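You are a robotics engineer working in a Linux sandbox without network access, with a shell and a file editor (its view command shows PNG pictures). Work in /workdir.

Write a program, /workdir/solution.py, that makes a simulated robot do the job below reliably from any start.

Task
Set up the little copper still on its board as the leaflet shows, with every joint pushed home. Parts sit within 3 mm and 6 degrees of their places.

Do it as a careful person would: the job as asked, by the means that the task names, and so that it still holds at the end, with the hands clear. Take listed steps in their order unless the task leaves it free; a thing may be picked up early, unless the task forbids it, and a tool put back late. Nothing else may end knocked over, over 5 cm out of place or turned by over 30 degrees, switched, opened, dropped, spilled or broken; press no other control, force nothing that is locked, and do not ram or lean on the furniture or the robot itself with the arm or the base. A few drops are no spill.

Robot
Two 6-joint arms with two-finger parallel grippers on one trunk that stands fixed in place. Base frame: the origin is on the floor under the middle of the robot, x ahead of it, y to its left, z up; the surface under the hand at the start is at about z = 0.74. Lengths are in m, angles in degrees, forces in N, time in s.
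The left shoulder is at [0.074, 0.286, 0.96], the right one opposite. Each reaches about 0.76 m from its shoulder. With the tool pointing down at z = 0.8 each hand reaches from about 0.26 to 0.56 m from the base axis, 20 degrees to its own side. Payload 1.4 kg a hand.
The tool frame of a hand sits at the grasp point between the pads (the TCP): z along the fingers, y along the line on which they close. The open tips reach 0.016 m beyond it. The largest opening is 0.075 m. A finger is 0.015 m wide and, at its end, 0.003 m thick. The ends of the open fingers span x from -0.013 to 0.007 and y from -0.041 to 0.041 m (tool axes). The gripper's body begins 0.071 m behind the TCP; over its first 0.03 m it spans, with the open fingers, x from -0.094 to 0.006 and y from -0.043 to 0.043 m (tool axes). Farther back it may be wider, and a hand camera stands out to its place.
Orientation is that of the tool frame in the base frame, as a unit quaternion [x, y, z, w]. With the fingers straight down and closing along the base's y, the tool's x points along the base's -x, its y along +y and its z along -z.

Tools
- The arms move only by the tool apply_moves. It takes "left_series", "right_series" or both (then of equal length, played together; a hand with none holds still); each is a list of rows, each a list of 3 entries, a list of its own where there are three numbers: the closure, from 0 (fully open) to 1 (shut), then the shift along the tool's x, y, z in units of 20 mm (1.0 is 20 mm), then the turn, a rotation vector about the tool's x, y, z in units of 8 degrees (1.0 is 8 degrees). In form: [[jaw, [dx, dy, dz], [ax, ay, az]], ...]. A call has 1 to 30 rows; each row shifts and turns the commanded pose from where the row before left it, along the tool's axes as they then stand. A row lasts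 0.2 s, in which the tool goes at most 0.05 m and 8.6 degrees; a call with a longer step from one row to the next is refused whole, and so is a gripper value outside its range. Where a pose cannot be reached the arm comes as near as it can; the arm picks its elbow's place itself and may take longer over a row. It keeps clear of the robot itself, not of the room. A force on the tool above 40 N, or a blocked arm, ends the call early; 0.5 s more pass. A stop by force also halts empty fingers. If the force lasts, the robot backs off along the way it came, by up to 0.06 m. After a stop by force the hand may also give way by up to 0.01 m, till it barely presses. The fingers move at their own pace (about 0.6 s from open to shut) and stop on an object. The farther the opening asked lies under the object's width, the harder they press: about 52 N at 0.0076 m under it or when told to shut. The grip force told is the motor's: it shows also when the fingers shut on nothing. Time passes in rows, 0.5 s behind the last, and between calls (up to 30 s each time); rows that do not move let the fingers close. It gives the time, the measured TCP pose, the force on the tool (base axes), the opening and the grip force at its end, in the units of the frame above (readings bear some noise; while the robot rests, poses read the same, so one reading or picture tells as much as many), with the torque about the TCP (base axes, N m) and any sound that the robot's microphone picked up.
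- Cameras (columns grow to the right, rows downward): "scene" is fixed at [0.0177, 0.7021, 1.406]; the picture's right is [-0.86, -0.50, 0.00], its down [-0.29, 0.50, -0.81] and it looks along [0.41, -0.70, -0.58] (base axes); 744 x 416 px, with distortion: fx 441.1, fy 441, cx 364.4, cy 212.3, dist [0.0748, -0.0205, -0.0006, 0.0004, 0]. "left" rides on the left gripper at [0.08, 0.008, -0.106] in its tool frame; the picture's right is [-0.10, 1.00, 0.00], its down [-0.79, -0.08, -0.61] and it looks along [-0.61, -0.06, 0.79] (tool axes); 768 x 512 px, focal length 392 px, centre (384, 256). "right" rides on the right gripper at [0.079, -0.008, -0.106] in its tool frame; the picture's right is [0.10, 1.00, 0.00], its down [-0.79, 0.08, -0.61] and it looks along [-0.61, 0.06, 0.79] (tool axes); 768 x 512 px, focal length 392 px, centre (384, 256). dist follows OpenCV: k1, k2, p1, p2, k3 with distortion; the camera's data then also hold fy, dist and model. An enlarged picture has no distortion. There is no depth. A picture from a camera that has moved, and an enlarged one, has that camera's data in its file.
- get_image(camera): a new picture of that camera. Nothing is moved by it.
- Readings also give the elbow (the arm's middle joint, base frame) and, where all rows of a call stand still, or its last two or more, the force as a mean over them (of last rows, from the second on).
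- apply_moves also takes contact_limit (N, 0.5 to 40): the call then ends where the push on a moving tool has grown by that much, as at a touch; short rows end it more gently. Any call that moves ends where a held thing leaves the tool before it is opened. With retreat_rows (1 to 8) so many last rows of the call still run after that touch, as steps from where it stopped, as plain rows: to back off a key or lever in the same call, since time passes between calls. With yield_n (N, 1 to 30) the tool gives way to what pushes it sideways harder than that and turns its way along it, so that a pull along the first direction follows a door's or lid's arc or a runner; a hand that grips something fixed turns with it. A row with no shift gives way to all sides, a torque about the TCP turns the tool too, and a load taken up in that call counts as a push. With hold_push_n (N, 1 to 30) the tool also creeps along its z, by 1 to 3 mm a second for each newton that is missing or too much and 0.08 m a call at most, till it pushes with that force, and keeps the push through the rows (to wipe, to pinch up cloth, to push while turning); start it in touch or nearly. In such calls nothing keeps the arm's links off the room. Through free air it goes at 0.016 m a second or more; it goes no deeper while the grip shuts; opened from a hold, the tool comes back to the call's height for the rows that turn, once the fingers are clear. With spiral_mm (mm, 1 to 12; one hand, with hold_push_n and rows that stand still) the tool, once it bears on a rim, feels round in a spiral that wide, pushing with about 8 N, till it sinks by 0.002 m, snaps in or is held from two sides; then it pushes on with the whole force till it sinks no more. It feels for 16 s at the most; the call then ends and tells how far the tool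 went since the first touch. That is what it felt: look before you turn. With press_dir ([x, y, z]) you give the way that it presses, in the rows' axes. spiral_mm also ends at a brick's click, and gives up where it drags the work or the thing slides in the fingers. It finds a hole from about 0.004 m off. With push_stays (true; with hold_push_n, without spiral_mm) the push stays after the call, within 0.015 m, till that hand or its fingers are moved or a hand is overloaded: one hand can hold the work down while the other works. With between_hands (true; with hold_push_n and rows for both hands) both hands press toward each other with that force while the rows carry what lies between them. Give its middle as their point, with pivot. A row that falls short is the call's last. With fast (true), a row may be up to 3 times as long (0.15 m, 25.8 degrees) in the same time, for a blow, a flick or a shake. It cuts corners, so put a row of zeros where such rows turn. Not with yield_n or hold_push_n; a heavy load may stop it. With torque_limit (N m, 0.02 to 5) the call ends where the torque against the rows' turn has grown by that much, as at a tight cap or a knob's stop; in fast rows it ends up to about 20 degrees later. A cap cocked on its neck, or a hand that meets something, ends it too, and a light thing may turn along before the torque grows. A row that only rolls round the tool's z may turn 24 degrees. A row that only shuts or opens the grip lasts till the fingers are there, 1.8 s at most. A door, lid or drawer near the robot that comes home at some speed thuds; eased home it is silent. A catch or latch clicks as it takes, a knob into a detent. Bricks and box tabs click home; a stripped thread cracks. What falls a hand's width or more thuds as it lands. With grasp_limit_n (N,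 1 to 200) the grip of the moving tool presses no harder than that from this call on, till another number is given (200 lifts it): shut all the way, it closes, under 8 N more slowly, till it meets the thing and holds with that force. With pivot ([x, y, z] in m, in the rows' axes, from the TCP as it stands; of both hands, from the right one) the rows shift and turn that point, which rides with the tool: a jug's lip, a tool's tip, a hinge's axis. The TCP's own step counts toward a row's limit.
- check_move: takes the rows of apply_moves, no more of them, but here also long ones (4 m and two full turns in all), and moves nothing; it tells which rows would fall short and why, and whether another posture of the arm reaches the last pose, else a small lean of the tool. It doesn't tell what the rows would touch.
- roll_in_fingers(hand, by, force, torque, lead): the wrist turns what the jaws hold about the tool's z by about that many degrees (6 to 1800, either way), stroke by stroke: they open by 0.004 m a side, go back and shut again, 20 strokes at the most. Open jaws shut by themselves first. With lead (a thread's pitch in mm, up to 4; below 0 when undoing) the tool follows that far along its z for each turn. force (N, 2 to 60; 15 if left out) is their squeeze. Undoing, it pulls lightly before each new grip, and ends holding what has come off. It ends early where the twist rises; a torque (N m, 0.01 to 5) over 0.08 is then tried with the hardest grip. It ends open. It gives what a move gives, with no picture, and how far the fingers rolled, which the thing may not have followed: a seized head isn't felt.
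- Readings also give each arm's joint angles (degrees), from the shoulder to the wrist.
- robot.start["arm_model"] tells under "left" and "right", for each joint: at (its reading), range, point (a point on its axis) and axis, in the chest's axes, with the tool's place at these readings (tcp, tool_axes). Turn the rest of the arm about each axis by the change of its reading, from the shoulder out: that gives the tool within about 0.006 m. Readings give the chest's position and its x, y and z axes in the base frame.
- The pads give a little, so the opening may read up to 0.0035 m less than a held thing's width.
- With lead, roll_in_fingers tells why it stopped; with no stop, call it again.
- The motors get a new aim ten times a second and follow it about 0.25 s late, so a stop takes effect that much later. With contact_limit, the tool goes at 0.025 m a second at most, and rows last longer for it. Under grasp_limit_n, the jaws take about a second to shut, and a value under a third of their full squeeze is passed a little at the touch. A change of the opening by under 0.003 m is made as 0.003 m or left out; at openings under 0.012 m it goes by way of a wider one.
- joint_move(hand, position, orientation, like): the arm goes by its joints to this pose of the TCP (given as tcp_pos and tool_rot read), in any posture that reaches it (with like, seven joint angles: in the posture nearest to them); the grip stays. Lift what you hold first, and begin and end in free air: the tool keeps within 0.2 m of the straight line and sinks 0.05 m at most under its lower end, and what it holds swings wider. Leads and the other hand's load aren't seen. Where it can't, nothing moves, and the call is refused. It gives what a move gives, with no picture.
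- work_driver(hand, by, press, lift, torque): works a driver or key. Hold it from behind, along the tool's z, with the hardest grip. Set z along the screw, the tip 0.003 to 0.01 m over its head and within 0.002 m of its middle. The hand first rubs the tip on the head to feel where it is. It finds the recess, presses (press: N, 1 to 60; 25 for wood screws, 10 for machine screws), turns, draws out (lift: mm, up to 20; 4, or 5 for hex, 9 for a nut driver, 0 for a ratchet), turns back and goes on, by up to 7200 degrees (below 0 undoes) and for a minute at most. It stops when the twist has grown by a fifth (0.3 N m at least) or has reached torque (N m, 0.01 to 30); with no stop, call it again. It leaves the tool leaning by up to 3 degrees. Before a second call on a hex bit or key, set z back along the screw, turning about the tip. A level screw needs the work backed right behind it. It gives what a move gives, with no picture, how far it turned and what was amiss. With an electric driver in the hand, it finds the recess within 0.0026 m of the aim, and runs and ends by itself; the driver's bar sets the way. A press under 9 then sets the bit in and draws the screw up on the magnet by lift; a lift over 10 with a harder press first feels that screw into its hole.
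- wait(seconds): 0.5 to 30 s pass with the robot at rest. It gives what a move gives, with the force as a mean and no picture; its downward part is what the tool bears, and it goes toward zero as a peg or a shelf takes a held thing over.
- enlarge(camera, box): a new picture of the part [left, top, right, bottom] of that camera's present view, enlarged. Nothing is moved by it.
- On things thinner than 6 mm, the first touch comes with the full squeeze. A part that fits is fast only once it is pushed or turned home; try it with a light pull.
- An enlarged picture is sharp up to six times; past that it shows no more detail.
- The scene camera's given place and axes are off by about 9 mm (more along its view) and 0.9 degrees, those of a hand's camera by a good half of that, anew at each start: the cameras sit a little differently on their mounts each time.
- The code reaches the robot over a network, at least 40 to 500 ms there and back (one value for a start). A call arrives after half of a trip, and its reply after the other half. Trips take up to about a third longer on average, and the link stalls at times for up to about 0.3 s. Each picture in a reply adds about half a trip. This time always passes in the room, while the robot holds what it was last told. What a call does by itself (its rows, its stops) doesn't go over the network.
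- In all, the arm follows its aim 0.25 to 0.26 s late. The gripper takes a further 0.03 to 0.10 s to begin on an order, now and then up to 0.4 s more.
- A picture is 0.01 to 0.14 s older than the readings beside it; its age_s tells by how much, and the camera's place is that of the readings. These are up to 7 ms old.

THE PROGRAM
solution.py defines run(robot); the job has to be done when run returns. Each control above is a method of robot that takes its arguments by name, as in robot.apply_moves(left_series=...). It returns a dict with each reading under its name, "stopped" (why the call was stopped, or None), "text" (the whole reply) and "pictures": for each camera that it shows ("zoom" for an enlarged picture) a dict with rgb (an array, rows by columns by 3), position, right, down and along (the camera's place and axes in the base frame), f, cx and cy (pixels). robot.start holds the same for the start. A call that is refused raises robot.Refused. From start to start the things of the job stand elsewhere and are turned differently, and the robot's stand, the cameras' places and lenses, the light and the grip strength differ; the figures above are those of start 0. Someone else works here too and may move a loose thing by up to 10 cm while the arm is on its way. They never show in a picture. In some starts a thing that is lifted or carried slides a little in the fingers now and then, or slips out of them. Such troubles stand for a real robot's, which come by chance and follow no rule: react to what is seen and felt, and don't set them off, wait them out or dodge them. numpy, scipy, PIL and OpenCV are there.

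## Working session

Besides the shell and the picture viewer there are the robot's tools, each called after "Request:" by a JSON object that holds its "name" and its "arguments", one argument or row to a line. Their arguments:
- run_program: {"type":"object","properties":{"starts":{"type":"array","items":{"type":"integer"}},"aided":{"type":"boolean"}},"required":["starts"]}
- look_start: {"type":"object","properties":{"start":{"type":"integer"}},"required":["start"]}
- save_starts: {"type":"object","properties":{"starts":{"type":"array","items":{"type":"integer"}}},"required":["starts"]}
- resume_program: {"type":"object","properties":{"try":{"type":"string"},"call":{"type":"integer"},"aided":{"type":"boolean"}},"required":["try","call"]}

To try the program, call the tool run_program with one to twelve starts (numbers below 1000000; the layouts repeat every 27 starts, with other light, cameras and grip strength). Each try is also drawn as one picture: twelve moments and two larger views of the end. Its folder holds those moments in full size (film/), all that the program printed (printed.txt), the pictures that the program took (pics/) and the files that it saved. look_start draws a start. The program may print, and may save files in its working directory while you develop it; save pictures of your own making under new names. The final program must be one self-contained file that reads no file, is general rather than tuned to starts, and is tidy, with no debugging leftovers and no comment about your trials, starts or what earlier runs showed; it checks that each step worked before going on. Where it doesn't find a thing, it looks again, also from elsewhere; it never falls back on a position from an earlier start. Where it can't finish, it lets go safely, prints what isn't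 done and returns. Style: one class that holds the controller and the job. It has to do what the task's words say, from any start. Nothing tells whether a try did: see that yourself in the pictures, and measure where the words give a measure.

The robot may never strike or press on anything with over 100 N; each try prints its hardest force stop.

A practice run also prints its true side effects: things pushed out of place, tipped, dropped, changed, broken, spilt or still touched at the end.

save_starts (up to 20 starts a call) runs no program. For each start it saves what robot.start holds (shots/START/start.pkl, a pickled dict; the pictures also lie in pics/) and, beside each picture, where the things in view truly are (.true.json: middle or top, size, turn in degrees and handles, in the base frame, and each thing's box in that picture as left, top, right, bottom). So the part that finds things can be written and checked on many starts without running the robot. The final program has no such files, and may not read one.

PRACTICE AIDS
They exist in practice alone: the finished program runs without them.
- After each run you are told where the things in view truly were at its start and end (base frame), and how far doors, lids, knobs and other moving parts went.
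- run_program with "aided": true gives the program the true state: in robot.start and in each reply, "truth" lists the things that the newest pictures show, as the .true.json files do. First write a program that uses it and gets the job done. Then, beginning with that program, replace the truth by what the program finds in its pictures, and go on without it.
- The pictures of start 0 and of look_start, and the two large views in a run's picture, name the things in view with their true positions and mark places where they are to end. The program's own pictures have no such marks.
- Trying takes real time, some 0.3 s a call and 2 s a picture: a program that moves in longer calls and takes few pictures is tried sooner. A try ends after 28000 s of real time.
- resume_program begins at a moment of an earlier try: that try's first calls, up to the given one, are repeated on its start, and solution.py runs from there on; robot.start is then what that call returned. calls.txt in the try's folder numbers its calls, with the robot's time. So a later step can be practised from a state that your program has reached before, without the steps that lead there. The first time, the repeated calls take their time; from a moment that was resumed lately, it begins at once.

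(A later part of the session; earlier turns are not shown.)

```bash
cd /workdir; cat src/50_arm.py src/60_parts.py
```

```text
# ---------------------------------------------------------------- arms

SIDE = {"left": 1, "right": -1}
OTHER = {"left": "right", "right": "left"}
JOINT_LOW = np.array([-148, -88, 2, -88, 2, -118]) * DEG
JOINT_HIGH = np.array([173, 118, 175, 88, 178, 118]) * DEG
UPPER_ARM, FOREARM, ELBOW_SET = 0.264, np.hypot(0.245, 0.06), np.arctan2(0.06, 0.245)
WRIST_LINK = 0.074
WRIST_TO_TCP = np.array([0.044, 0.0, 0.1663])
TOOL_AHEAD = np.array([[0.0, 0, 1], [0, 1, 0], [-1, 0, 0]])
FOLDED = np.array([0, -15, 80, 70, 90, 0]) * DEG
PARKED = np.array([-55, -10, 90, 70, 90, 0]) * DEG
FULL_OPENING = 0.075
FAR = 0.03
LOCAL_ERROR = spread(0.55 * MM, 0.13 * DEG)
HAND_BALLS = MM * np.array(
    [(x, y, -73, 19) for x in (-81, -57, -33, -9) for y in (-30, -10, 10, 30)] + [(-82, 0, -95, 24)]
    + [(-44, 0, z, 37) for z in (-105, -135)] + [(x, 0, -121, 13) for x in (0, 20, 40, 60)]
    + [(83, y, -116, 22) for y in (-13, 13)], float)
LINK_BALLS = np.array([(t, 0.05) for t in np.arange(0, 1.01, 0.2)] + [(t, 0.045) for t in np.arange(1.2, 2.01, 0.2)]
                      + [(2.5, 0.042), (3, 0.042), (4, 0.045)])


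def arm_foot(hand):
    return np.array([0.06, 0.3 * SIDE[hand], 0.96])


def bearing(hand, point):
    """Direction and distance of a point, in plan, from the foot of an arm."""
    offset = np.asarray(point)[..., :2] - arm_foot(hand)[:2]
    return np.arctan2(offset[..., 1], offset[..., 0]), norm(offset)


def tool_axes(heading, tilt, roll=0.0):
    """The tool leaning by tilt from straight down, its fingers toward heading."""
    return rot(2, heading) @ rot(1, np.pi / 2 - tilt) @ TOOL_AHEAD @ rot(2, roll)


def forward(hand, q):
    """For joint angles q: the tool's pose, and the places of shoulder, elbow, forearm end, wrist and wrist motor."""
    side = SIDE[hand]
    plane = rot(2, -side * q[..., 0])
    fore = q[..., 1] + q[..., 2] - ELBOW_SET
    pitch = q[..., 1] + q[..., 2] + q[..., 3] - np.pi / 2
    joints = [arm_foot(hand) + 0.02 * plane[..., 0]]
    for length, angle in ((UPPER_ARM, q[..., 1]), (FOREARM, fore), (WRIST_LINK, pitch + np.pi / 2), (0.06, pitch)):
        joints.append(joints[-1] + length * (np.sin(angle)[..., None] * plane[..., 0] + np.cos(angle)[..., None] * UP))
    axes = plane @ rot(1, pitch) @ rot(2, side * (q[..., 4] - np.pi / 2)) @ rot(0, -side * q[..., 5]) @ TOOL_AHEAD
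    return pose(axes, joints[3] + axes @ WRIST_TO_TCP), np.stack(joints, -2)


def backward(hand, tool):
    """Joint angles for tool poses, and the room (radians) left to the nearest limit; below 0 is out of reach."""
    side = SIDE[hand]
    wrist = tool[..., :3, 3] - tool[..., :3, :3] @ WRIST_TO_TCP - arm_foot(hand)
    heading = np.arctan2(wrist[..., 1], wrist[..., 0])
    a = rot(2, -heading) @ tool[..., :3, :3] @ TOOL_AHEAD.T
    pitch = wrap(np.arctan2(-a[..., 2, 0], a[..., 0, 0]) - np.pi / 2) + np.pi / 2
    sway, roll = np.arcsin(np.clip(a[..., 1, 0], -1, 1)), np.arctan2(-a[..., 1, 2], a[..., 1, 1])
    x = norm(wrist[..., :2]) - 0.02 - WRIST_LINK * np.cos(pitch)
    z = wrist[..., 2] + WRIST_LINK * np.sin(pitch)
    cos = (x * x + z * z - UPPER_ARM ** 2 - FOREARM ** 2) / (2 * UPPER_ARM * FOREARM)
    bend = np.arccos(np.clip(cos, -1, 1))
    upper = np.arctan2(x, z) - np.arctan2(FOREARM * np.sin(bend), UPPER_ARM + FOREARM * np.cos(bend))
    elbow = bend + ELBOW_SET
    q = np.stack([-side * heading, upper, elbow, pitch - upper - elbow + np.pi / 2, np.pi / 2 + side * sway, -side * roll], -1)
    room = np.minimum(q - JOINT_LOW, JOINT_HIGH - q).min(-1)
    room = np.minimum(room, np.minimum(bend / 3, (70 * DEG - abs(sway))))
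    room = np.minimum(room, (norm(wrist[..., :2]) - 0.05) * 5)
    return q, np.where(abs(cos) < 1, room, -1.0)


def fault_slopes(hand, q):
    """How far the tool is off its reading for each of an arm's possible faults, at their likely size."""
    tool, joints = forward(hand, q)
    tip, foot, axes = tool[..., :3, 3], arm_foot(hand), np.moveaxis(tool[..., :3, :3], -1, 0)
    shoulder, elbow, forearm, wrist, motor = np.moveaxis(joints, -2, 0)
    across = rot(2, -SIDE[hand] * q[..., 0])[..., 1]
    hinges = [(UP, foot, 0.5), (across, shoulder, 1.0), (across, elbow, 0.6), (across, forearm, 2.6),
              (unit(motor - wrist), wrist, 1.5), (axes[2], wrist, 1.6)]
    hinges += [(axis, foot, 0.8) for axis in np.eye(3)] + [(axis, tip, 0.4) for axis in axes]
    slides = [(axis, 7.0) for axis in np.eye(3)] + [(axis, 2.5) for axis in axes]
    columns = [np.concatenate([np.cross(axis, tip - point), axis + 0 * tip], -1) * size * DEG for axis, point, size in hinges]
    columns += [np.concatenate([axis + 0 * tip, 0 * tip], -1) * size * MM for axis, size in slides]
    return np.stack(columns, -1)


def likeness(q, spell, sightings):
    """How much of the error that the faults leave unexplained a posture shares with sighted ones.

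    A spell is a time with the same load, in which the error is more alike.
    """
    apart = (np.square(q[..., None, :] - np.reshape([s.q for s in sightings], (-1, 6))) * (1, 1, 1, 1, 1, 0.3)).sum(-1)
    return np.exp(-apart / 0.5) * np.array([1 + 2 * (s.spell == spell) for s in sightings])


def learn_faults(arm):
    """Regresses the arm's error on all the sightings of its true pose."""
    if arm.sightings:
        arm.slopes = np.vstack([fault_slopes(arm.hand, s.q) for s in arm.sightings])
        alike = np.array([likeness(s.q, s.spell, arm.sightings) for s in arm.sightings])
        noise = block_diag(*[s.noise for s in arm.sightings])
        arm.gain = np.linalg.inv(arm.slopes @ arm.slopes.T + np.kron(alike, LOCAL_ERROR) + noise)
        arm.weights = arm.gain @ np.concatenate([s.error for s in arm.sightings])


def pose_error(arm, q):
    """The expected step from the tool's pose as read to its true pose."""
    local = likeness(q, arm.spell, arm.sightings) @ arm.weights.reshape(-1, 6) @ LOCAL_ERROR
    return fault_slopes(arm.hand, q) @ (arm.slopes.T @ arm.weights) + local


def pose_doubt(arm, q):
    slopes = fault_slopes(arm.hand, q)
    shared = slopes @ arm.slopes.T + np.kron(likeness(q, arm.spell, arm.sightings), LOCAL_ERROR)
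    return slopes @ slopes.T + 3 * LOCAL_ERROR - shared @ arm.gain @ shared.T + spread(0.6 * MM, 0.15 * DEG)


def sighting(q, spell, reading, tool):
    """What the pictures alone told of a fitted tool's error."""
    sharp = np.linalg.inv(tool.cov)
    noise = np.linalg.inv(sharp - np.linalg.inv(tool.prior) + np.linalg.inv(spread(0.05, 10 * DEG)))
    error = difference(tool.mean, reading) + noise @ sharp @ difference(tool.pose, tool.mean)
    return Rec(q=q, spell=spell, error=error, noise=noise + spread(0.25 * MM, 0.07 * DEG))


def true_tool(arm, q):
    return nudged(forward(arm.hand, q)[0], pose_error(arm, q))


def order_for(arm, tool):
    """The pose to command so that the tool truly gets to these poses, its joint angles and their room."""
    order = tool
    for _ in range(2):
        order = nudged(tool, -pose_error(arm, backward(arm.hand, order)[0]))
    return (order, *backward(arm.hand, order))


def strain(q, room):
    """A cost for postures near a limit or with a far turned wrist."""
    cost = 2 * np.clip(1 - room / (14 * DEG), 0, 1) ** 2 + 4 * np.clip(1 - room / (2.5 * DEG), 0, 1)
    cost = cost + 0.5 * (q[..., 4] - np.pi / 2) ** 2 + 0.12 * q[..., 5] ** 2
    return np.where((room > 0.3 * DEG) & (abs(q[..., 0]) < 105 * DEG), cost, np.inf)


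def hand_pieces(tool, opening):
    """The hand as (shape name, pose) pairs."""
    return [("finger+", tool @ pose(position=(0, opening / 2, 0))),
            ("finger-", tool @ pose(position=(0, -opening / 2, 0))), ("palm", tool), ("lens", tool)]


@lru_cache(None)
def finger_points():
    points = []
    for z in (16, 13, 9, 5, 0, -6, -12, -19, -26, -33, -41, -49, -58):
        back, front, inner, outer = (np.interp(-z, -np.array(FINGER)[:, 0], column) for column in np.array(FINGER).T[1:])
        across = np.linspace(back, front, 2 + int((front - back) / (6 if z > -10 else 12)))
        points += [(x, y, z) for x in across for y in (inner, outer)]
    return np.array(points) * MM


def hand_balls(opening):
    """The hand as balls in the tool's frame, rows of x, y, z and radius; those of the fingers are points."""
    finger = np.c_[finger_points() + (0, opening / 2, 0), np.zeros(len(finger_points()))]
    return np.vstack([HAND_BALLS, finger, finger * (1, -1, 1, 1)])


def link_balls(hand, q):
    """The arm's links as balls: first those of the upper arm."""
    joints = forward(hand, q)[1]
    share = np.array([np.interp(LINK_BALLS[:, 0], range(5), column) for column in np.eye(5)]).T
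    centres = share @ joints
    return np.concatenate([centres, np.broadcast_to(LINK_BALLS[:, 1:], centres.shape[:-1] + (1,))], -1)


def arm_balls(hand, q, tool, opening, every):
    """A whole arm as balls, with only some of the fingers' points."""
    fingers = hand_balls(opening)[len(HAND_BALLS)::every]
    return np.concatenate([placed_balls(tool, np.vstack([HAND_BALLS, fingers])), link_balls(hand, q)], -2)


def placed_balls(frames, balls):
    centres = apply(frames, balls[:, :3])
    return np.concatenate([centres, np.broadcast_to(balls[:, 3:], centres.shape[:-1] + (1,))], -1)


def gap_to_things(balls, things):
    """The least gap (up to FAR) between each set of balls and the things, which are (name, pose) pairs."""
    flat = balls.reshape(-1, 4)
    gap, low, high = np.full(len(flat), FAR), flat[:, :3].min(0), flat[:, :3].max(0)
    for name, frame in things:
        shape = shape_of(name)
        middle = apply(frame, shape.middle[None])[0]
        if norm(middle - np.clip(middle, low, high)) < shape.radius + FAR + flat[:, 3].max():
            local = apply(inverse(frame), flat[:, :3])
            near = np.flatnonzero(np.maximum(shape.low - local, local - shape.high).max(1) < FAR + flat[:, 3])
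            if len(near):
                gap[near] = np.minimum(gap[near], distance(shape, local[near]) - flat[near, 3])
    return gap.reshape(balls.shape[:-1]).min(-1)


def gap_to_table(balls):
    return (balls[..., 2] - balls[..., 3]).min(-1) - TABLE_Z


def gap_between(balls, others):
    apart = norm(balls[..., :, None, :3] - others[..., None, :, :3]) - balls[..., :, None, 3] - others[..., None, :, 3]
    return apart.min((-1, -2))


def hand_mask(view, opening, margin):
    """The pixels of a hand camera's view that its own hand covers."""
    mask = np.zeros(view.size[::-1], np.uint8)
    for name, frame in hand_pieces(view.carrier.pose, opening)[:2]:
        for piece in SHAPES[name]:
            cover(view, mask, apply(frame, np.array(piece[1]) * MM))
    for half, front in ((opening / MM / 2 + 25, -58), (52, -66)):
        palm = [(x, y, z) for x in (-96, 6) for y in (-half, half) for z in (-85, front)]
        cover(view, mask, apply(view.carrier.pose, np.array(palm) * MM))
    return np.uint8(cv2.distanceTransform(1 - mask, cv2.DIST_L2, 3) <= margin * view.f / 0.11)


def reachable(hand, q):
    again, room = backward(hand, forward(hand, q)[0])
    return (room > 0) & (norm(again - q) < DEG)


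def displaced(hand, q, offsets):
    """The postures that have the tool shifted by offsets; where that is out of reach, only the shoulder lifts."""
    moved, room = backward(hand, shifted(forward(hand, q)[0], offsets))
    return np.where(room[..., None] > 2 * DEG, moved, q - 2.2 * offsets[..., 2:] * np.eye(6)[1])


def through(postures):
    """Closely spaced postures on the straight legs through some."""
    legs = [np.linspace(a, b, 2 + int((abs(b - a).max() + norm(b[:3] - a[:3])) / (3 * DEG)))[1:]
            for a, b in zip(postures, postures[1:])]
    return np.vstack([postures[0], *legs])


def shortest_way(nodes, test):
    """Postures that pass the test along a short way over some of the nodes, from the first to the second, or None."""
    lengths = norm((nodes[:, None] - nodes) * (1, 1, 1, 0.5, 0.5, 0.3))
    lengths, passed = lengths + lengths ** 2 + 0.05, set()
    for _ in range(400):
        reach, before = dijkstra(lengths, indices=1, return_predecessors=True)
        if np.isinf(reach[0]):
            break
        path = [0]
        while path[-1] != 1:
            path.append(before[path[-1]])
        for a, b in zip(path, path[1:]):
            if (a, b) not in passed and not test(through(nodes[[a, b]])[1:]).all():
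                lengths[a, b] = lengths[b, a] = 0
                break
            passed.add((a, b))
        else:
            return through(nodes[path])
    return None


def rows_for(poses, jaw):
    """The rows of apply_moves that lead through commanded poses."""
    steps = inverse(poses[:-1]) @ poses[1:]
    return [[jaw, (step[:3, 3] / 0.02).tolist(), (rotvec(step[:3, :3]) / (8 * DEG)).tolist()] for step in steps]


def between(start, end, count):
    """Poses on the straight way from start to end, without start."""
    return nudged(start, np.outer(np.arange(1, count + 1) / count, difference(end, start)))


def paced(poses, pace, ease):
    """Poses, one for each row, along a way: no step is over pace, and the first and last steps are shorter."""
    steps = [difference(b, a) for a, b in zip(poses, poses[1:])]
    effort = np.r_[0, np.cumsum([max(norm(s[:3]) / pace, norm(s[3:]) / min(7 * DEG, 5 * pace), 1e-9) for s in steps])]
    count = int(np.ceil(effort[-1] + 2 * ease))
    speed = np.minimum(np.minimum(np.arange(1, count + 1), np.arange(count, 0, -1)) / (ease + 1), 1)
    at = np.interp(np.cumsum(speed) / speed.sum() * effort[-1], effort, np.arange(len(poses)))
    index = np.minimum(at.astype(int), len(steps) - 1)
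    return np.concatenate([poses[:1], nudged(poses[index], np.array(steps)[index] * (at - index)[:, None])])


# ---------------------------------------------------------------- the parts and how to hold them

def part(base, x, z, entry, over, grasps):
    """A part sits at (x, 0, z) on its base, the last entry mm of its way in a socket, and comes in from over mm above.

    Grasps are (middle, closing direction, width, force, cost); those off the diameter serve at the end of the reach.
    """
    return Rec(base=base, seat=pose(position=(x * MM, 0, z * MM)), entry=entry * MM, over=over * MM, grasps=grasps)


X, Y, Z = (1, 0, 0), (0, 1, 0), (0, 0, 1)
ROUND_TUBE = [(0.151 * np.sin(a), np.cos(a), 0.989 * np.sin(a)) for a in np.arange(-72, 91, 18) * DEG]
PARTS = {
    "cup": part("board", 65, 18, 6.5, 35, [((0, 0, 36), Y, 40.5, 22, 0), ((0, 0, 20), Y, 35, 22, 0.8),
                                           ((0, 0, 5), Y, 32, 22, 0.8), ((7, 0, 39), Y, 38, 22, 3.0)]),
    "burner": part("board", -65, 18, 6.5, 35, [((0, 0, 14), Y, 44, 35, 0), ((0, 0, 16), Y, 44, 35, 0.3),
                                               ((0, 0, 7), Y, 44, 35, 0.6), ((0, 0, 29.5), Y, 14, 35, 1.6),
                                               ((5, 0, 17), Y, 43, 35, 2.0), ((9, 0, 17), Y, 40.5, 35, 3.0)]),
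    "stand": part("board", 65, 18, 10, 65, [((0, 0, 58), Y, 58, 40, 0)]
                  + [((x, 0, z), Y, 58, 60, 0.7) for x, z in ((-30, 56), (30, 56), (-38, 20), (38, 20))]
                  + [((x, 0, 59), X, 29, 60, 0.9) for x in (-31.5, 31.5)]
                  + [((x, y, 61), X, 32, 60, 1.6) for x in (-30, 30) for y in (-5, 5)]
                  + [((x, y, z), X, 16, 60, 1.2) for x in (-38, 38) for y, z in ((-20, 30), (20, 30), (0, 9))]
                  + [((x, y, 58), Z, 12, 60, 1.2) for x in (-17, 17) for y in (-22, 22)]),
    "furnace": part("board", -65, 18, 6.5, 58, [((0, 47.5, 47), Y, 7, 60, 0), ((0, 45.5, 6), Y, 3, 60, 0.8)]),
    "tub": part("stand", 0, 56, 7.5, 32, [((0, 36.5, 72.5), Y, 5, 60, 0), ((0, 35.5, 75), Y, 8, 60, 2.5),
                                          ((0, 0, 3), Y, 40, 60, 1.0)]),
    "boiler": part("furnace", 0, 42, 10, 34, [((0, 0, 70), Y, 56, 40, 0), ((0, 26.5, 71), Y, 3, 60, 1.5)]),
    "worm": part("tub", 0, 12, 10, 88, [((0, 0, 75), Y, 21, 60, 0), ((0, 0, 45), Y, 44.5, 25, 1.0)]),
    "sieve": part("boiler", 0, 61, 15.5, 40, [((0, 0, 25), Y, 14, 25, 0), ((0, 0, 2), Y, 48.4, 25, 1.0),
                                              ((2, 0, 30), Y, 13.5, 25, 2.5)]),
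    "dome": part("boiler", 0, 68, 8, 48, [((0, 0, 55), Y, 21, 60, 0), ((0, 0, 24), Y, 60, 60, 0.6)]),
    "neck": part("dome", 65, 28, 12, 36, [((x, 0, 46 - 0.153 * x), axis, 12, 60, 0.8 * abs(axis[2]) + abs(x) / 40)
                                          for x in (0, -22, 24, 46) for axis in ROUND_TUBE]),
    "thermometer": part("neck", -43.2, 60, 13, 36, [((0, 0, 18.5), Y, 30, 60, 0), ((0, 0, 21), Y, 30, 60, 0.5),
                                                    ((0, 0, 5), Y, 6.4, 60, 1.0), ((6, 0, 22), Y, 27.5, 60, 3.0)]),
}
# Where on the pads a grasp's middle may lie, and the cost of that: the nearer to the tips, the sooner it slides out.
PAD_POINTS = [((-6, 0, 0), 0.0), ((-3, 0, 6), 0.25), ((-3, 0, 9), 0.4), ((-3, 0, 12), 0.7), ((-3, 0, 15), 1.4)]
FIXTURES = ["board", "pipe holder", "block"]
SYMMETRY = {"board": 1, "pipe holder": 1, "leaflet": 1, "neck": 1, "stand": 2, "block": 4}
NECK_IN_HOLDER = pose(position=(0, 0, 6 * MM))
APPROACH, LIFT, CRUISE, CARRY = 0.045, 0.035, 0.105, 0.05
GOOD_ENOUGH = 4.5
FEES = {"upright": 2.0, "lying": 3.5, "hand-over": 2.5}
TRIES = 16
NOT_SEEN = "the {} is nowhere to be seen"
SEAT_DOUBT = spread(1.5 * MM, 2.5 * DEG, 2 * MM)
LOOSE_DOUBT = spread(5 * MM, 12 * DEG)
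GRIP_DOUBT = np.diag(np.square([2.5 * MM, 1.0 * MM, 2.5 * MM, 2.5 * DEG, 5 * DEG, 2.5 * DEG]))
GRIP_DRIFT = np.diag(np.square([0.7 * MM, 0.2 * MM, 0.7 * MM, 0.3 * DEG, 1 * DEG, 0.3 * DEG]))


def bases_of(name):
    return ["dome", "worm"] if name == "neck" else [PARTS[name].base]


def twins(name, count):
    """The turns about its own axis that leave a part as it was; count of them if it is round."""
    return pose(rot(2, np.linspace(0, 2 * np.pi, SYMMETRY.get(name, count), endpoint=False)))


def open_width(width):
    return min(width + 0.016, FULL_OPENING)


def release_width(width):
    return min(width + 0.011, FULL_OPENING)


@lru_cache(None)
def grasps_of(name):
    """The tool poses, in a part's frame, in which the fingers hold it without touching it elsewhere."""
    grasps = []
    for middle, closing, width, force, cost in PARTS[name].grasps:
        pads = PAD_POINTS[:None if width > 13 and name not in SYMMETRY else -1]
        for y in np.outer((1, -1) if name in SYMMETRY or middle[1] else (1,), closing):
            down = unit(y[2] * y - UP + (0, 1e-6, 0))
            for angle in np.arange(-180, 180, 10 if name in SYMMETRY else 5) * DEG:
                z = turn(angle * y) @ down
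                axes = np.column_stack([np.cross(y, z), y, z])
                for point, extra in pads:
                    frame = pose(axes, (middle - axes @ point) * MM)
                    openings = (width * MM + 3 * MM, (width * MM + open_width(width * MM)) / 2, open_width(width * MM))
                    gaps = [gap_to_things(placed_balls(frame, hand_balls(o)), [(name, np.eye(4))]) for o in openings]
                    if gaps[0] > -0.8 * MM and min(gaps[1:]) > 1.2 * MM:
                        grasps.append(Rec(frame=frame, width=width * MM, force=force, middle=np.array(middle) * MM,
                                          cost=cost + extra + 0.5 * (1 + z[2])))
    return grasps


@lru_cache(None)
def resting_poses(name):
    """The poses, round the origin and at height 0, in which a part can lie on a table; upright comes first."""
    shape = shape_of(name)
    downs = {"stand": [-UP, UP, X, Y], "neck": [Y, np.negative(Y)]}.get(name, [-UP])
    if name in PARTS and name not in SYMMETRY:
        grid = np.mgrid[1:60:2, 0:1, 0:90].reshape(3, -1).T * MM
        mass = np.average(grid[:, 2], weights=grid[:, 0] * (distance(shape, grid) < 0.5 * MM))
        around = -rot(1, np.arange(20, 181) * DEG)[:, :, 2]
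        height = ((shape.skin - mass * UP) @ around.T).max(0)
        downs = downs + [around[k] for k in range(5, len(around)) if k == k - 5 + height[k - 5:k + 6].argmin()]
    frames = [pose(swing(np.array(down), -UP) if down[2] < 0.9999 else rot(0, np.pi)) for down in downs]
    return [shifted(f, -np.r_[apply(f, shape.middle[None])[0, :2], apply(f, shape.skin)[:, 2].min()]) for f in frames]


@lru_cache(None)
def attitudes(name):
    """All the ways, some 15 degrees apart, in which a fallen part may be turned, as poses with its middle at the origin."""
    if name in SYMMETRY:
        leans = [np.eye(3)] + [rest[:3, :3] for rest in resting_poses(name)]
        turns = [rot(2, yaw) @ lean for lean in leans for yaw in np.arange(0, 360, 10) * DEG]
    else:
        turns = [rot(2, yaw) @ rot(1, lean) for lean in np.arange(0, 181, 15) * DEG
                 for yaw in np.linspace(0, 2 * np.pi, 1 + int(23 * np.sin(lean)), endpoint=False)]
    return pose(turns) @ pose(position=-shape_of(name).middle)


def cheapest_route(start, seat, stops, own):
    """The cheapest way, with up to three stops, as far as the costs at its places are known.

    Gives its cost and its legs: (hand's number, grasp's number, place to take from, place to put).
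    """
    places = [seat, *stops]
    least, fees = np.array([place.least for place in places]), np.array([stop.fee for stop in stops])
    remaining, onward = [np.r_[0.0, fees + np.inf]], [own + seat.least]
    for _ in range(3 if stops else 0):
        remaining.append(np.r_[0.0, fees + (least[1:] + onward[-1]).min((1, 2))])
        onward.append(own + (least + remaining[-1][:, None, None]).min(0))
    cost, place, legs = (start.least + onward[-1]).min(), start, []
    while np.isfinite(cost) and place is not seat:
        hand, grasp = np.unravel_index((place.least + onward.pop()).argmin(), place.least.shape)
        legs.append((hand, grasp, place, places[(least[:, hand, grasp] + remaining.pop()).argmin()]))
        place = legs[-1][-1]
    return cost, legs
```

```bash
cd /workdir; cat src/80_class.py
```

```text
# ---------------------------------------------------------------- the controller

class Trouble(Exception):
    """A step did not work and has to be tried anew."""


class StillBuilder:
    def __init__(self, robot):
        self.robot = robot
        self.random = np.random.default_rng(0)
        self.things = {}
        self.bulk = [("platform", standing(0, 0))]
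        self.seated = []
        self.barred = []
        self.lost = set()
        self.retaken = []
        self.searching = True
        self.worker = None
        self.arms = {hand: Rec(hand=hand, sightings=[], spell=0, slopes=np.zeros((0, 18)), gain=np.zeros((0, 0)),
                               weights=np.zeros(0), tool=body(np.eye(4)), jaw=0.0, holds=None, grasp=None,
                               bears=False, failures=[]) for hand in SIDE}
        self.take_readings(robot.start)
        for hand, arm in self.arms.items():
            arm.command = arm.reading
            picture = (robot.start["pictures"] or {}).get(hand)  #DBG
            if not picture: continue  #DBG
            picture = robot.start["pictures"][hand]
            arm.mount, arm.focal = inverse(arm.reading) @ camera_pose(picture), picture["f"]

    # ------------------------------------------------------------ readings and plain moves

    def call(self, control, **arguments):
        reply = getattr(self.robot, control)(**arguments)
        self.take_readings(reply)
        dbg_call(self, control, arguments, reply)  #DBG
        return reply

    def take_readings(self, reply):
        for hand, arm in self.arms.items():
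            if reply.get(hand + "_tcp_pos") is not None:
                arm.reading = pose(Rotation.from_quat(reply[hand + "_tool_rot"]).as_matrix(), reply[hand + "_tcp_pos"])
                arm.q = np.delete(reply[hand + "_joint angles"], 2) * DEG
                arm.width = reply[hand + "_gripper_width"]
                arm.force = np.array(reply.get(hand + "_mean force") or reply[hand + "_contact_force"], float)
                self.predict(arm)

    def predict(self, arm):
        """Sets the tool, and what it holds, where the readings say they truly are."""
        arm.tool.pose = nudged(arm.reading, pose_error(arm, arm.q))
        if arm.holds:
            self.things[arm.holds].pose = arm.tool.pose @ self.things[arm.holds].mean

    def play(self, arm, poses, **limits):
        """Runs the hand through commanded poses, one a row. Gives the reason if it was stopped."""
        rows = rows_for(poses, arm.jaw)
        for first in range(0, len(rows), 30):
            reply = self.call("apply_moves", **{arm.hand + "_series": rows[first:first + 30]}, **limits)
            arm.command = arm.reading if reply["stopped"] else poses[min(first + 30, len(rows))]
            self.check_grips("left the tool" in (reply["stopped"] or ""))
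            if reply["stopped"]:
                return reply["stopped"]
        return None

    def check_grips(self, left=False):
        """Makes sure that a held part is still between the fingers."""
        for arm in self.arms.values():
            name = arm.holds
            if name and (left or arm.width < min(0.4 * arm.held_width, 2.5 * MM)):
                arm.holds, arm.spell = None, arm.spell + 1
                self.lose(name)
                raise Trouble(f"the {name} slipped out of the {arm.hand} hand")

    def slide(self, arm, tool, pace=0.012, **limits):
        """Moves the tool straight to a true pose."""
        return self.play(arm, paced(np.array([arm.command, order_for(arm, tool)[0]]), pace, 1), **limits)

    def settle(self, arm, tool, tolerance=0.5 * MM):
        """In free air: takes up what the arm has come to rest short of a true pose."""
        for _ in range(3):
            miss = difference(tool, arm.tool.pose)
            if norm(miss[:3]) < tolerance and norm(miss[3:]) < 10 * tolerance:
                break
            arm.command = arm.reading
            self.slide(arm, tool, **({"contact_limit": 15} if norm(miss[:3]) > 5 * MM else {}))
        miss = difference(tool, arm.tool.pose)
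        if norm(miss[:3]) > 5 * MM or norm(miss[3:]) > 3 * DEG:
            raise Trouble(f"the {arm.hand} hand did not get to its place")

    def open_to(self, arm, width, **limits):
        arm.jaw = float(np.clip(1 - width / FULL_OPENING, 0, 1))
        self.call("apply_moves", **{arm.hand + "_series": [[arm.jaw, [0, 0, 0], [0, 0, 0]]]}, **limits)

    # ------------------------------------------------------------ keeping clear

    def other(self, arm):
        return self.arms[OTHER[arm.hand]]

    def holder(self):
        return next((arm for arm in self.arms.values() if arm.holds), None)

    def known(self, without=()):
        """The things that are taken to be where they were last seen."""
        return {name: thing for name, thing in self.things.items() if name not in [*without, *self.lost]}

    def lose(self, name):
        """Notes that a thing is not where it was; its last pose is kept as the place to search round."""
        self.lost.add(name)
        self.seated = [other for other in self.seated if other != name]

    def obstacles(self, without=()):
        held = [arm.holds for arm in self.arms.values()]
        return self.bulk + [(name, thing.pose) for name, thing in self.known([*without, *held]).items()]

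    def around(self, arm):
        """The obstacles, with the other hand and what it holds among them."""
        other = self.other(arm)
        held = [(other.holds, self.things[other.holds].pose)] if other.holds else []
        return self.obstacles() + hand_pieces(other.tool.pose, other.width) + held

    def hazards(self):
        """The spaces in which things may lie unseen."""
        zones = [("haze", pose(position=self.things[name].pose[:3, 3])) for name in self.lost]
        return zones + [("unknown", standing(0, 0))] * self.searching

    def gaps(self, arm, q, tools, opening, obstacles, load=None):
        """The least gap, for each posture, between the arm (with a load, given as points) and the things or itself."""
        own = hand_balls(opening)
        if load is not None:
            own = np.vstack([own, np.pad(load, ((0, 0), (0, 1)))])
        own, links = placed_balls(tools, own), link_balls(arm.hand, q)
        balls = np.concatenate([own, links[:, 5:]], 1)
        coarse = np.concatenate([own[:, :len(HAND_BALLS)], own[:, len(HAND_BALLS)::8]], 1)
        return np.min([gap_to_things(balls, obstacles), gap_to_table(balls), gap_between(coarse, links[:, :6]) - 5 * MM], 0)

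    def gaps_to_other(self, arm, q, tools):
        """The least gap, for each posture, between the two arms with what they hold, less a margin."""
        other, balls = self.other(arm), []
        for one, angles, frames in ((arm, q, tools), (other, other.q[None], other.tool.pose[None])):
            balls.append(arm_balls(one.hand, angles, frames, one.width, 8))
            if one.holds:
                load = np.pad(self.load_of(one)[::6], ((0, 0), (0, 1)))
                balls[-1] = np.concatenate([balls[-1], placed_balls(frames, load)], 1)
        return gap_between(*balls) - 8 * MM

    def load_of(self, arm):
        return apply(self.things[arm.holds].mean, shape_of(arm.holds).coarse) if arm.holds else None

    def clearance(self, arm, ends):
        """A test of postures for a way between two ends, near which the gaps may be as small as they are there.

        Gives None if the second end is not free.
        """
        load, groups = self.load_of(arm), [things for things in (self.obstacles(), self.hazards()) if things]

        def measure(q, tools):
            return np.array([self.gaps_to_other(arm, q, tools)] + [self.gaps(arm, q, tools, arm.width, things, load) for things in groups])

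        def test(q):
            tools = true_tool(arm, q)
            wanted = (at_ends[:, None] - 2 * MM + 0.15 * norm(tools[:, None, :3, 3] - tips[:, :3, 3])).min(-1)
            return (measure(q, tools) >= np.minimum(wanted, 0.018)).all(0)

        tips = true_tool(arm, ends)
        at_ends = measure(ends, tips)
        return test if at_ends[:2, 1].min() > -3 * MM else None

    def way(self, arm, goal):
        """Joint angles along a free way from where the arm is to the goal's, or None.

        An empty hand keeps above the parts if it can, and a part is carried low.
        """
        ends, load = np.array([arm.q, goal]), self.load_of(arm)
        if (test := self.clearance(arm, ends)) is None:
            return None
        tips = true_tool(arm, ends)
        lowest = [min(apply(tip, points)[:, 2].min() for points in (finger_points(), load) if points is not None) for tip in tips]
        wished = np.clip(TABLE_Z + (CARRY if arm.holds else CRUISE) - np.array(lowest), 0, norm(tips[1, :2, 3] - tips[0, :2, 3]))
        lifts = [sorted({0, low, low / 2, low + 0.04, low + 0.1, low + 0.16}) for low in wished]
        for pair in sorted(((a, b) for a in lifts[0] for b in lifts[1]),
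                           key=lambda pair: sum(pair) + 9 * np.clip(wished - pair, 0, None).sum()):
            vias = displaced(arm.hand, ends, np.outer(pair, UP))
            q = through([arm.q, *vias, goal])
            if reachable(arm.hand, vias).all() and test(q[::5]).all() and test(q).all():
                return q
        offsets = self.random.uniform((-0.14, -0.14, -0.03), 0.14, (2, 80, 3)) * self.random.uniform(0.3, 1, (2, 80, 1))
        middles = (ends.sum(0) + FOLDED) / 3 + self.random.normal(0, (0.5, 0.35, 0.3, 0.3, 0.2, 0.4), (80, 6))
        nodes = np.vstack([*displaced(arm.hand, ends[:, None], offsets), middles])
        nodes = nodes[reachable(arm.hand, nodes)]
        return shortest_way(np.vstack([ends, nodes[test(nodes)]]), test)

    def travel(self, arm, tool):
        """Takes the tool through free air to a true pose."""
        self.follow(arm, order_for(arm, tool)[1])
        self.settle(arm, tool, 2.5 * MM)

    def follow(self, arm, goal):
        q = self.way(arm, goal)
        if q is None:
            raise Trouble(f"no free way for the {arm.hand} hand")
        poses = forward(arm.hand, q)[0]
        if self.play(arm, paced(np.concatenate([poses, poses[-1:]]), 0.025 if arm.holds else 0.035, 2)):
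            raise Trouble(f"the {arm.hand} arm met something on its way")

    def park(self, arm):
        if norm(arm.q - PARKED) > 0.1:
            self.follow(arm, PARKED)

    # ------------------------------------------------------------ looking

    def view_of(self, arm, picture, carrier):
        view, other = make_view(picture, carrier, arm.mount), self.other(arm)
        view.hidden = hand_mask(view, arm.width + MM * bool(arm.holds), 1.5 * MM)
        for ball in link_balls(other.hand, other.q):
            cover(view, view.hidden, ball[None, :3], 1.15 * ball[3])
        view.screens = [(name, frame, 2 * MM) for name, frame in hand_pieces(other.tool.pose, other.width)]
        return view

    def snap(self, arm):
        """A view of a hand's camera; its carrier is the tool, expected where the readings say."""
        picture = self.call("get_image", camera=arm.hand)["pictures"][arm.hand]
        arm.tool.mean, arm.tool.prior = arm.tool.pose.copy(), pose_doubt(arm, arm.q) + arm.bears * spread(2 * MM, 0.4 * DEG)
        return self.view_of(arm, picture, arm.tool)

    def close_up(self, arm, view, points):
        """An enlarged view of the points, or None if they do not show."""
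        pixels, depth = project(view, points)
        pixels = pixels[(depth > 0.03) & (pixels > 0).all(1) & (pixels < view.size).all(1)]
        if len(pixels) < 3:
            return None
        half = np.maximum(np.ptp(pixels, axis=0) / 2 + 8, (64, 43))
        middle = (pixels.min(0) + pixels.max(0)) / 2
        box = np.clip(np.r_[middle - half, middle + half], 0, np.tile(view.size, 2))
        picture = self.call("enlarge", camera=arm.hand, box=[int(v) for v in box])["pictures"]["zoom"]
        return self.view_of(arm, picture, arm.tool)

    def look(self, arms, focus=None):
        """Takes pictures (also enlarged ones of the focus points) and brings hands and things into line with them."""
        views, resting = [self.snap(arm) for arm in arms], self.known()
        self.check_grips()
        support = fit(views, resting, (6, 4, 3, 2))
        for arm in arms:
            if arm.holds and backing(support, arm.holds)[1] < 0.6:
                self.find_in_hand(arm, views, backing(support, arm.holds)[1])
                fit(views, resting, (4, 3, 2, 1.5))
        close = [] if focus is None else [self.close_up(arm, view, focus) for arm, view in zip(arms, views)]
        close = [view for view in close if view is not None]
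        support = fit(views + close, resting, (6, 4, 3, 2, 1.5, 1.5) if close else (1.5, 1.2))
        for k, arm in enumerate(arms):
            length, share = backing({key: v for key, v in support.items() if key[0] == k and key[1] != arm.holds})
            if length > 150 and share > 0.4 and not arm.bears:
                arm.sightings = arm.sightings[-70:] + [sighting(arm.q, arm.spell, arm.reading, arm.tool)]
                learn_faults(arm)
        dbg_look(self, arms, views + close, resting, support)  #DBG
        self.remember(resting, support)
        return views + close, support

    def remember(self, things, support):
        """Makes the fitted poses the ones to expect, and notes which things were not where they should be."""
        for name, thing in things.items():
            length, share = backing(support, name)
            if name in [arm.holds for arm in self.arms.values()]:
                if share > 0.35:
                    thing.mean, thing.prior = inverse(thing.parent.pose) @ thing.pose, thing.cov + GRIP_DRIFT
            elif thing.parent is None:
                if length > 100 and share < 0.3:
                    self.lose(name)
                    thing.pose = thing.mean.copy()
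                elif length > 20:
                    step = difference(thing.pose, thing.mean) * (1, 1, 0, 0, 0, 1)
                    thing.mean = nudged(thing.mean, step) if is_level(thing.mean) else thing.pose.copy()
                    thing.prior = table_doubt(thing.mean, 0.7 * MM, 0.7 * DEG)
        for arm in self.arms.values():
            self.predict(arm)

    def find_in_hand(self, arm, views, share):
        """Searches for a part that may have slid or turned between the pads: for a pose that shows a better share."""
        name, thing, tool = arm.holds, self.things[arm.holds], arm.tool.pose
        pivot = pose(position=apply(thing.mean, arm.grasp.middle[None])[0])
        turns = np.mgrid[-12:13:12, -48:49:8, 0:1].reshape(3, -1).T * DEG
        slides = np.mgrid[-16:17:2, 0:1, -8:19:2].reshape(3, -1).T * MM
        frames = tool @ pivot @ pose(turn(turns)) @ inverse(pivot) @ thing.mean
        shifts = np.tile(slides @ tool[:3, :3].T, (len(turns), 1, 1))
        axes, others = np.kron(np.eye(2), tool[:3, :3]), self.known([name])
        finds = [try_place(views, name, frame, others, axes @ GRIP_DOUBT @ axes.T)
                 for frame in [thing.pose] + hunt(views, name, frames, shifts, 8, 0.1 * norm(turns)[:, None] + 2 * norm(slides))]
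        best = best_of(finds)
        log("in hand", name, " ".join("%.2f/%.0f" % (f.support, f.length) for f in finds), difference(inverse(tool) @ best.pose, thing.mean) * np.repeat((1000, 1 / DEG), 3))  #DBG
        if best.support > max(share + 0.05, 0.4):
            thing.pose, thing.mean, thing.prior = best.pose, inverse(tool) @ best.pose, GRIP_DOUBT

    def vantage(self, arm, point, rises, ranges, worth, tries=25):
        """A true tool pose, clear of everything, from which the camera sees the point well."""
        count, uniform = 4000, self.random.uniform
        rise, far = uniform(*rises, count) * DEG, uniform(*ranges, count)
        where = np.c_[uniform(-0.45, 0.45, count), uniform(-0.48, -0.3, count), np.ones(count)]
        facing = tool_axes(bearing(arm.hand, point)[0] + uniform(-2, 2, count), np.pi / 2 - rise - 16 * DEG, uniform(-0.5, 0.5, count))
        eye = point - far[:, None] * unit(np.einsum("nij,nj->ni", facing @ arm.mount[:3, :3], where))
        tools = pose(facing, eye - facing @ arm.mount[:3, 3])
        _, q, room = order_for(arm, tools)
        costs = strain(q, room) + 2 * far + 0.15 * norm(q - arm.q) + 0.3 * abs(where[:, 0])
        order = [k for k in np.argsort(costs)[:600] if np.isfinite(costs[k])]
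        best, obstacles = (np.inf, None), self.obstacles() + self.hazards()
        for some in np.array_split(self.random.permutation(order), 20):
            if len(some) and tries > 0:
                gaps = np.minimum(self.gaps(arm, q[some], tools[some], arm.width, obstacles),
                                  self.gaps_to_other(arm, q[some], tools[some]) - 0.01)
                for k in some[gaps > 0.015][:4]:
                    tries -= 1
                    best = min(best, (costs[k] - worth(self.sketch(arm, tools[k])), tools[k]), key=lambda pair: pair[0])
        return best[1]

    def sketch(self, arm, tool):
        """The view, without a picture, that a hand's camera would have from a pose."""
        blank = {"rgb": np.zeros((64, 96, 3), np.uint8), "f": arm.focal / 8, "cx": 48, "cy": 32}
        return self.view_of(arm, blank, body(tool))

    def shown_share(self, view, name, frame, zone=None):
        """The share of a thing's edges, of those near the points zone if given, that nothing hides in the view."""
        others = [(n, thing.pose, 0.0) for n, thing in self.known([name]).items()]
        bare = altered(view, screens=[], hidden=0 * view.hidden, f=view.f / 4)
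        lengths = []
        for edges in (visible_edges(view, name, frame, others), visible_edges(bare, name, frame)):
            near = 1 if zone is None else norm(apply(frame, edges.points)[:, None] - zone).min(1, initial=9) < 0.02
            lengths.append((edges.lengths * edges.trust * near).sum())
        return lengths[0] / (lengths[1] + 1e-6)
```

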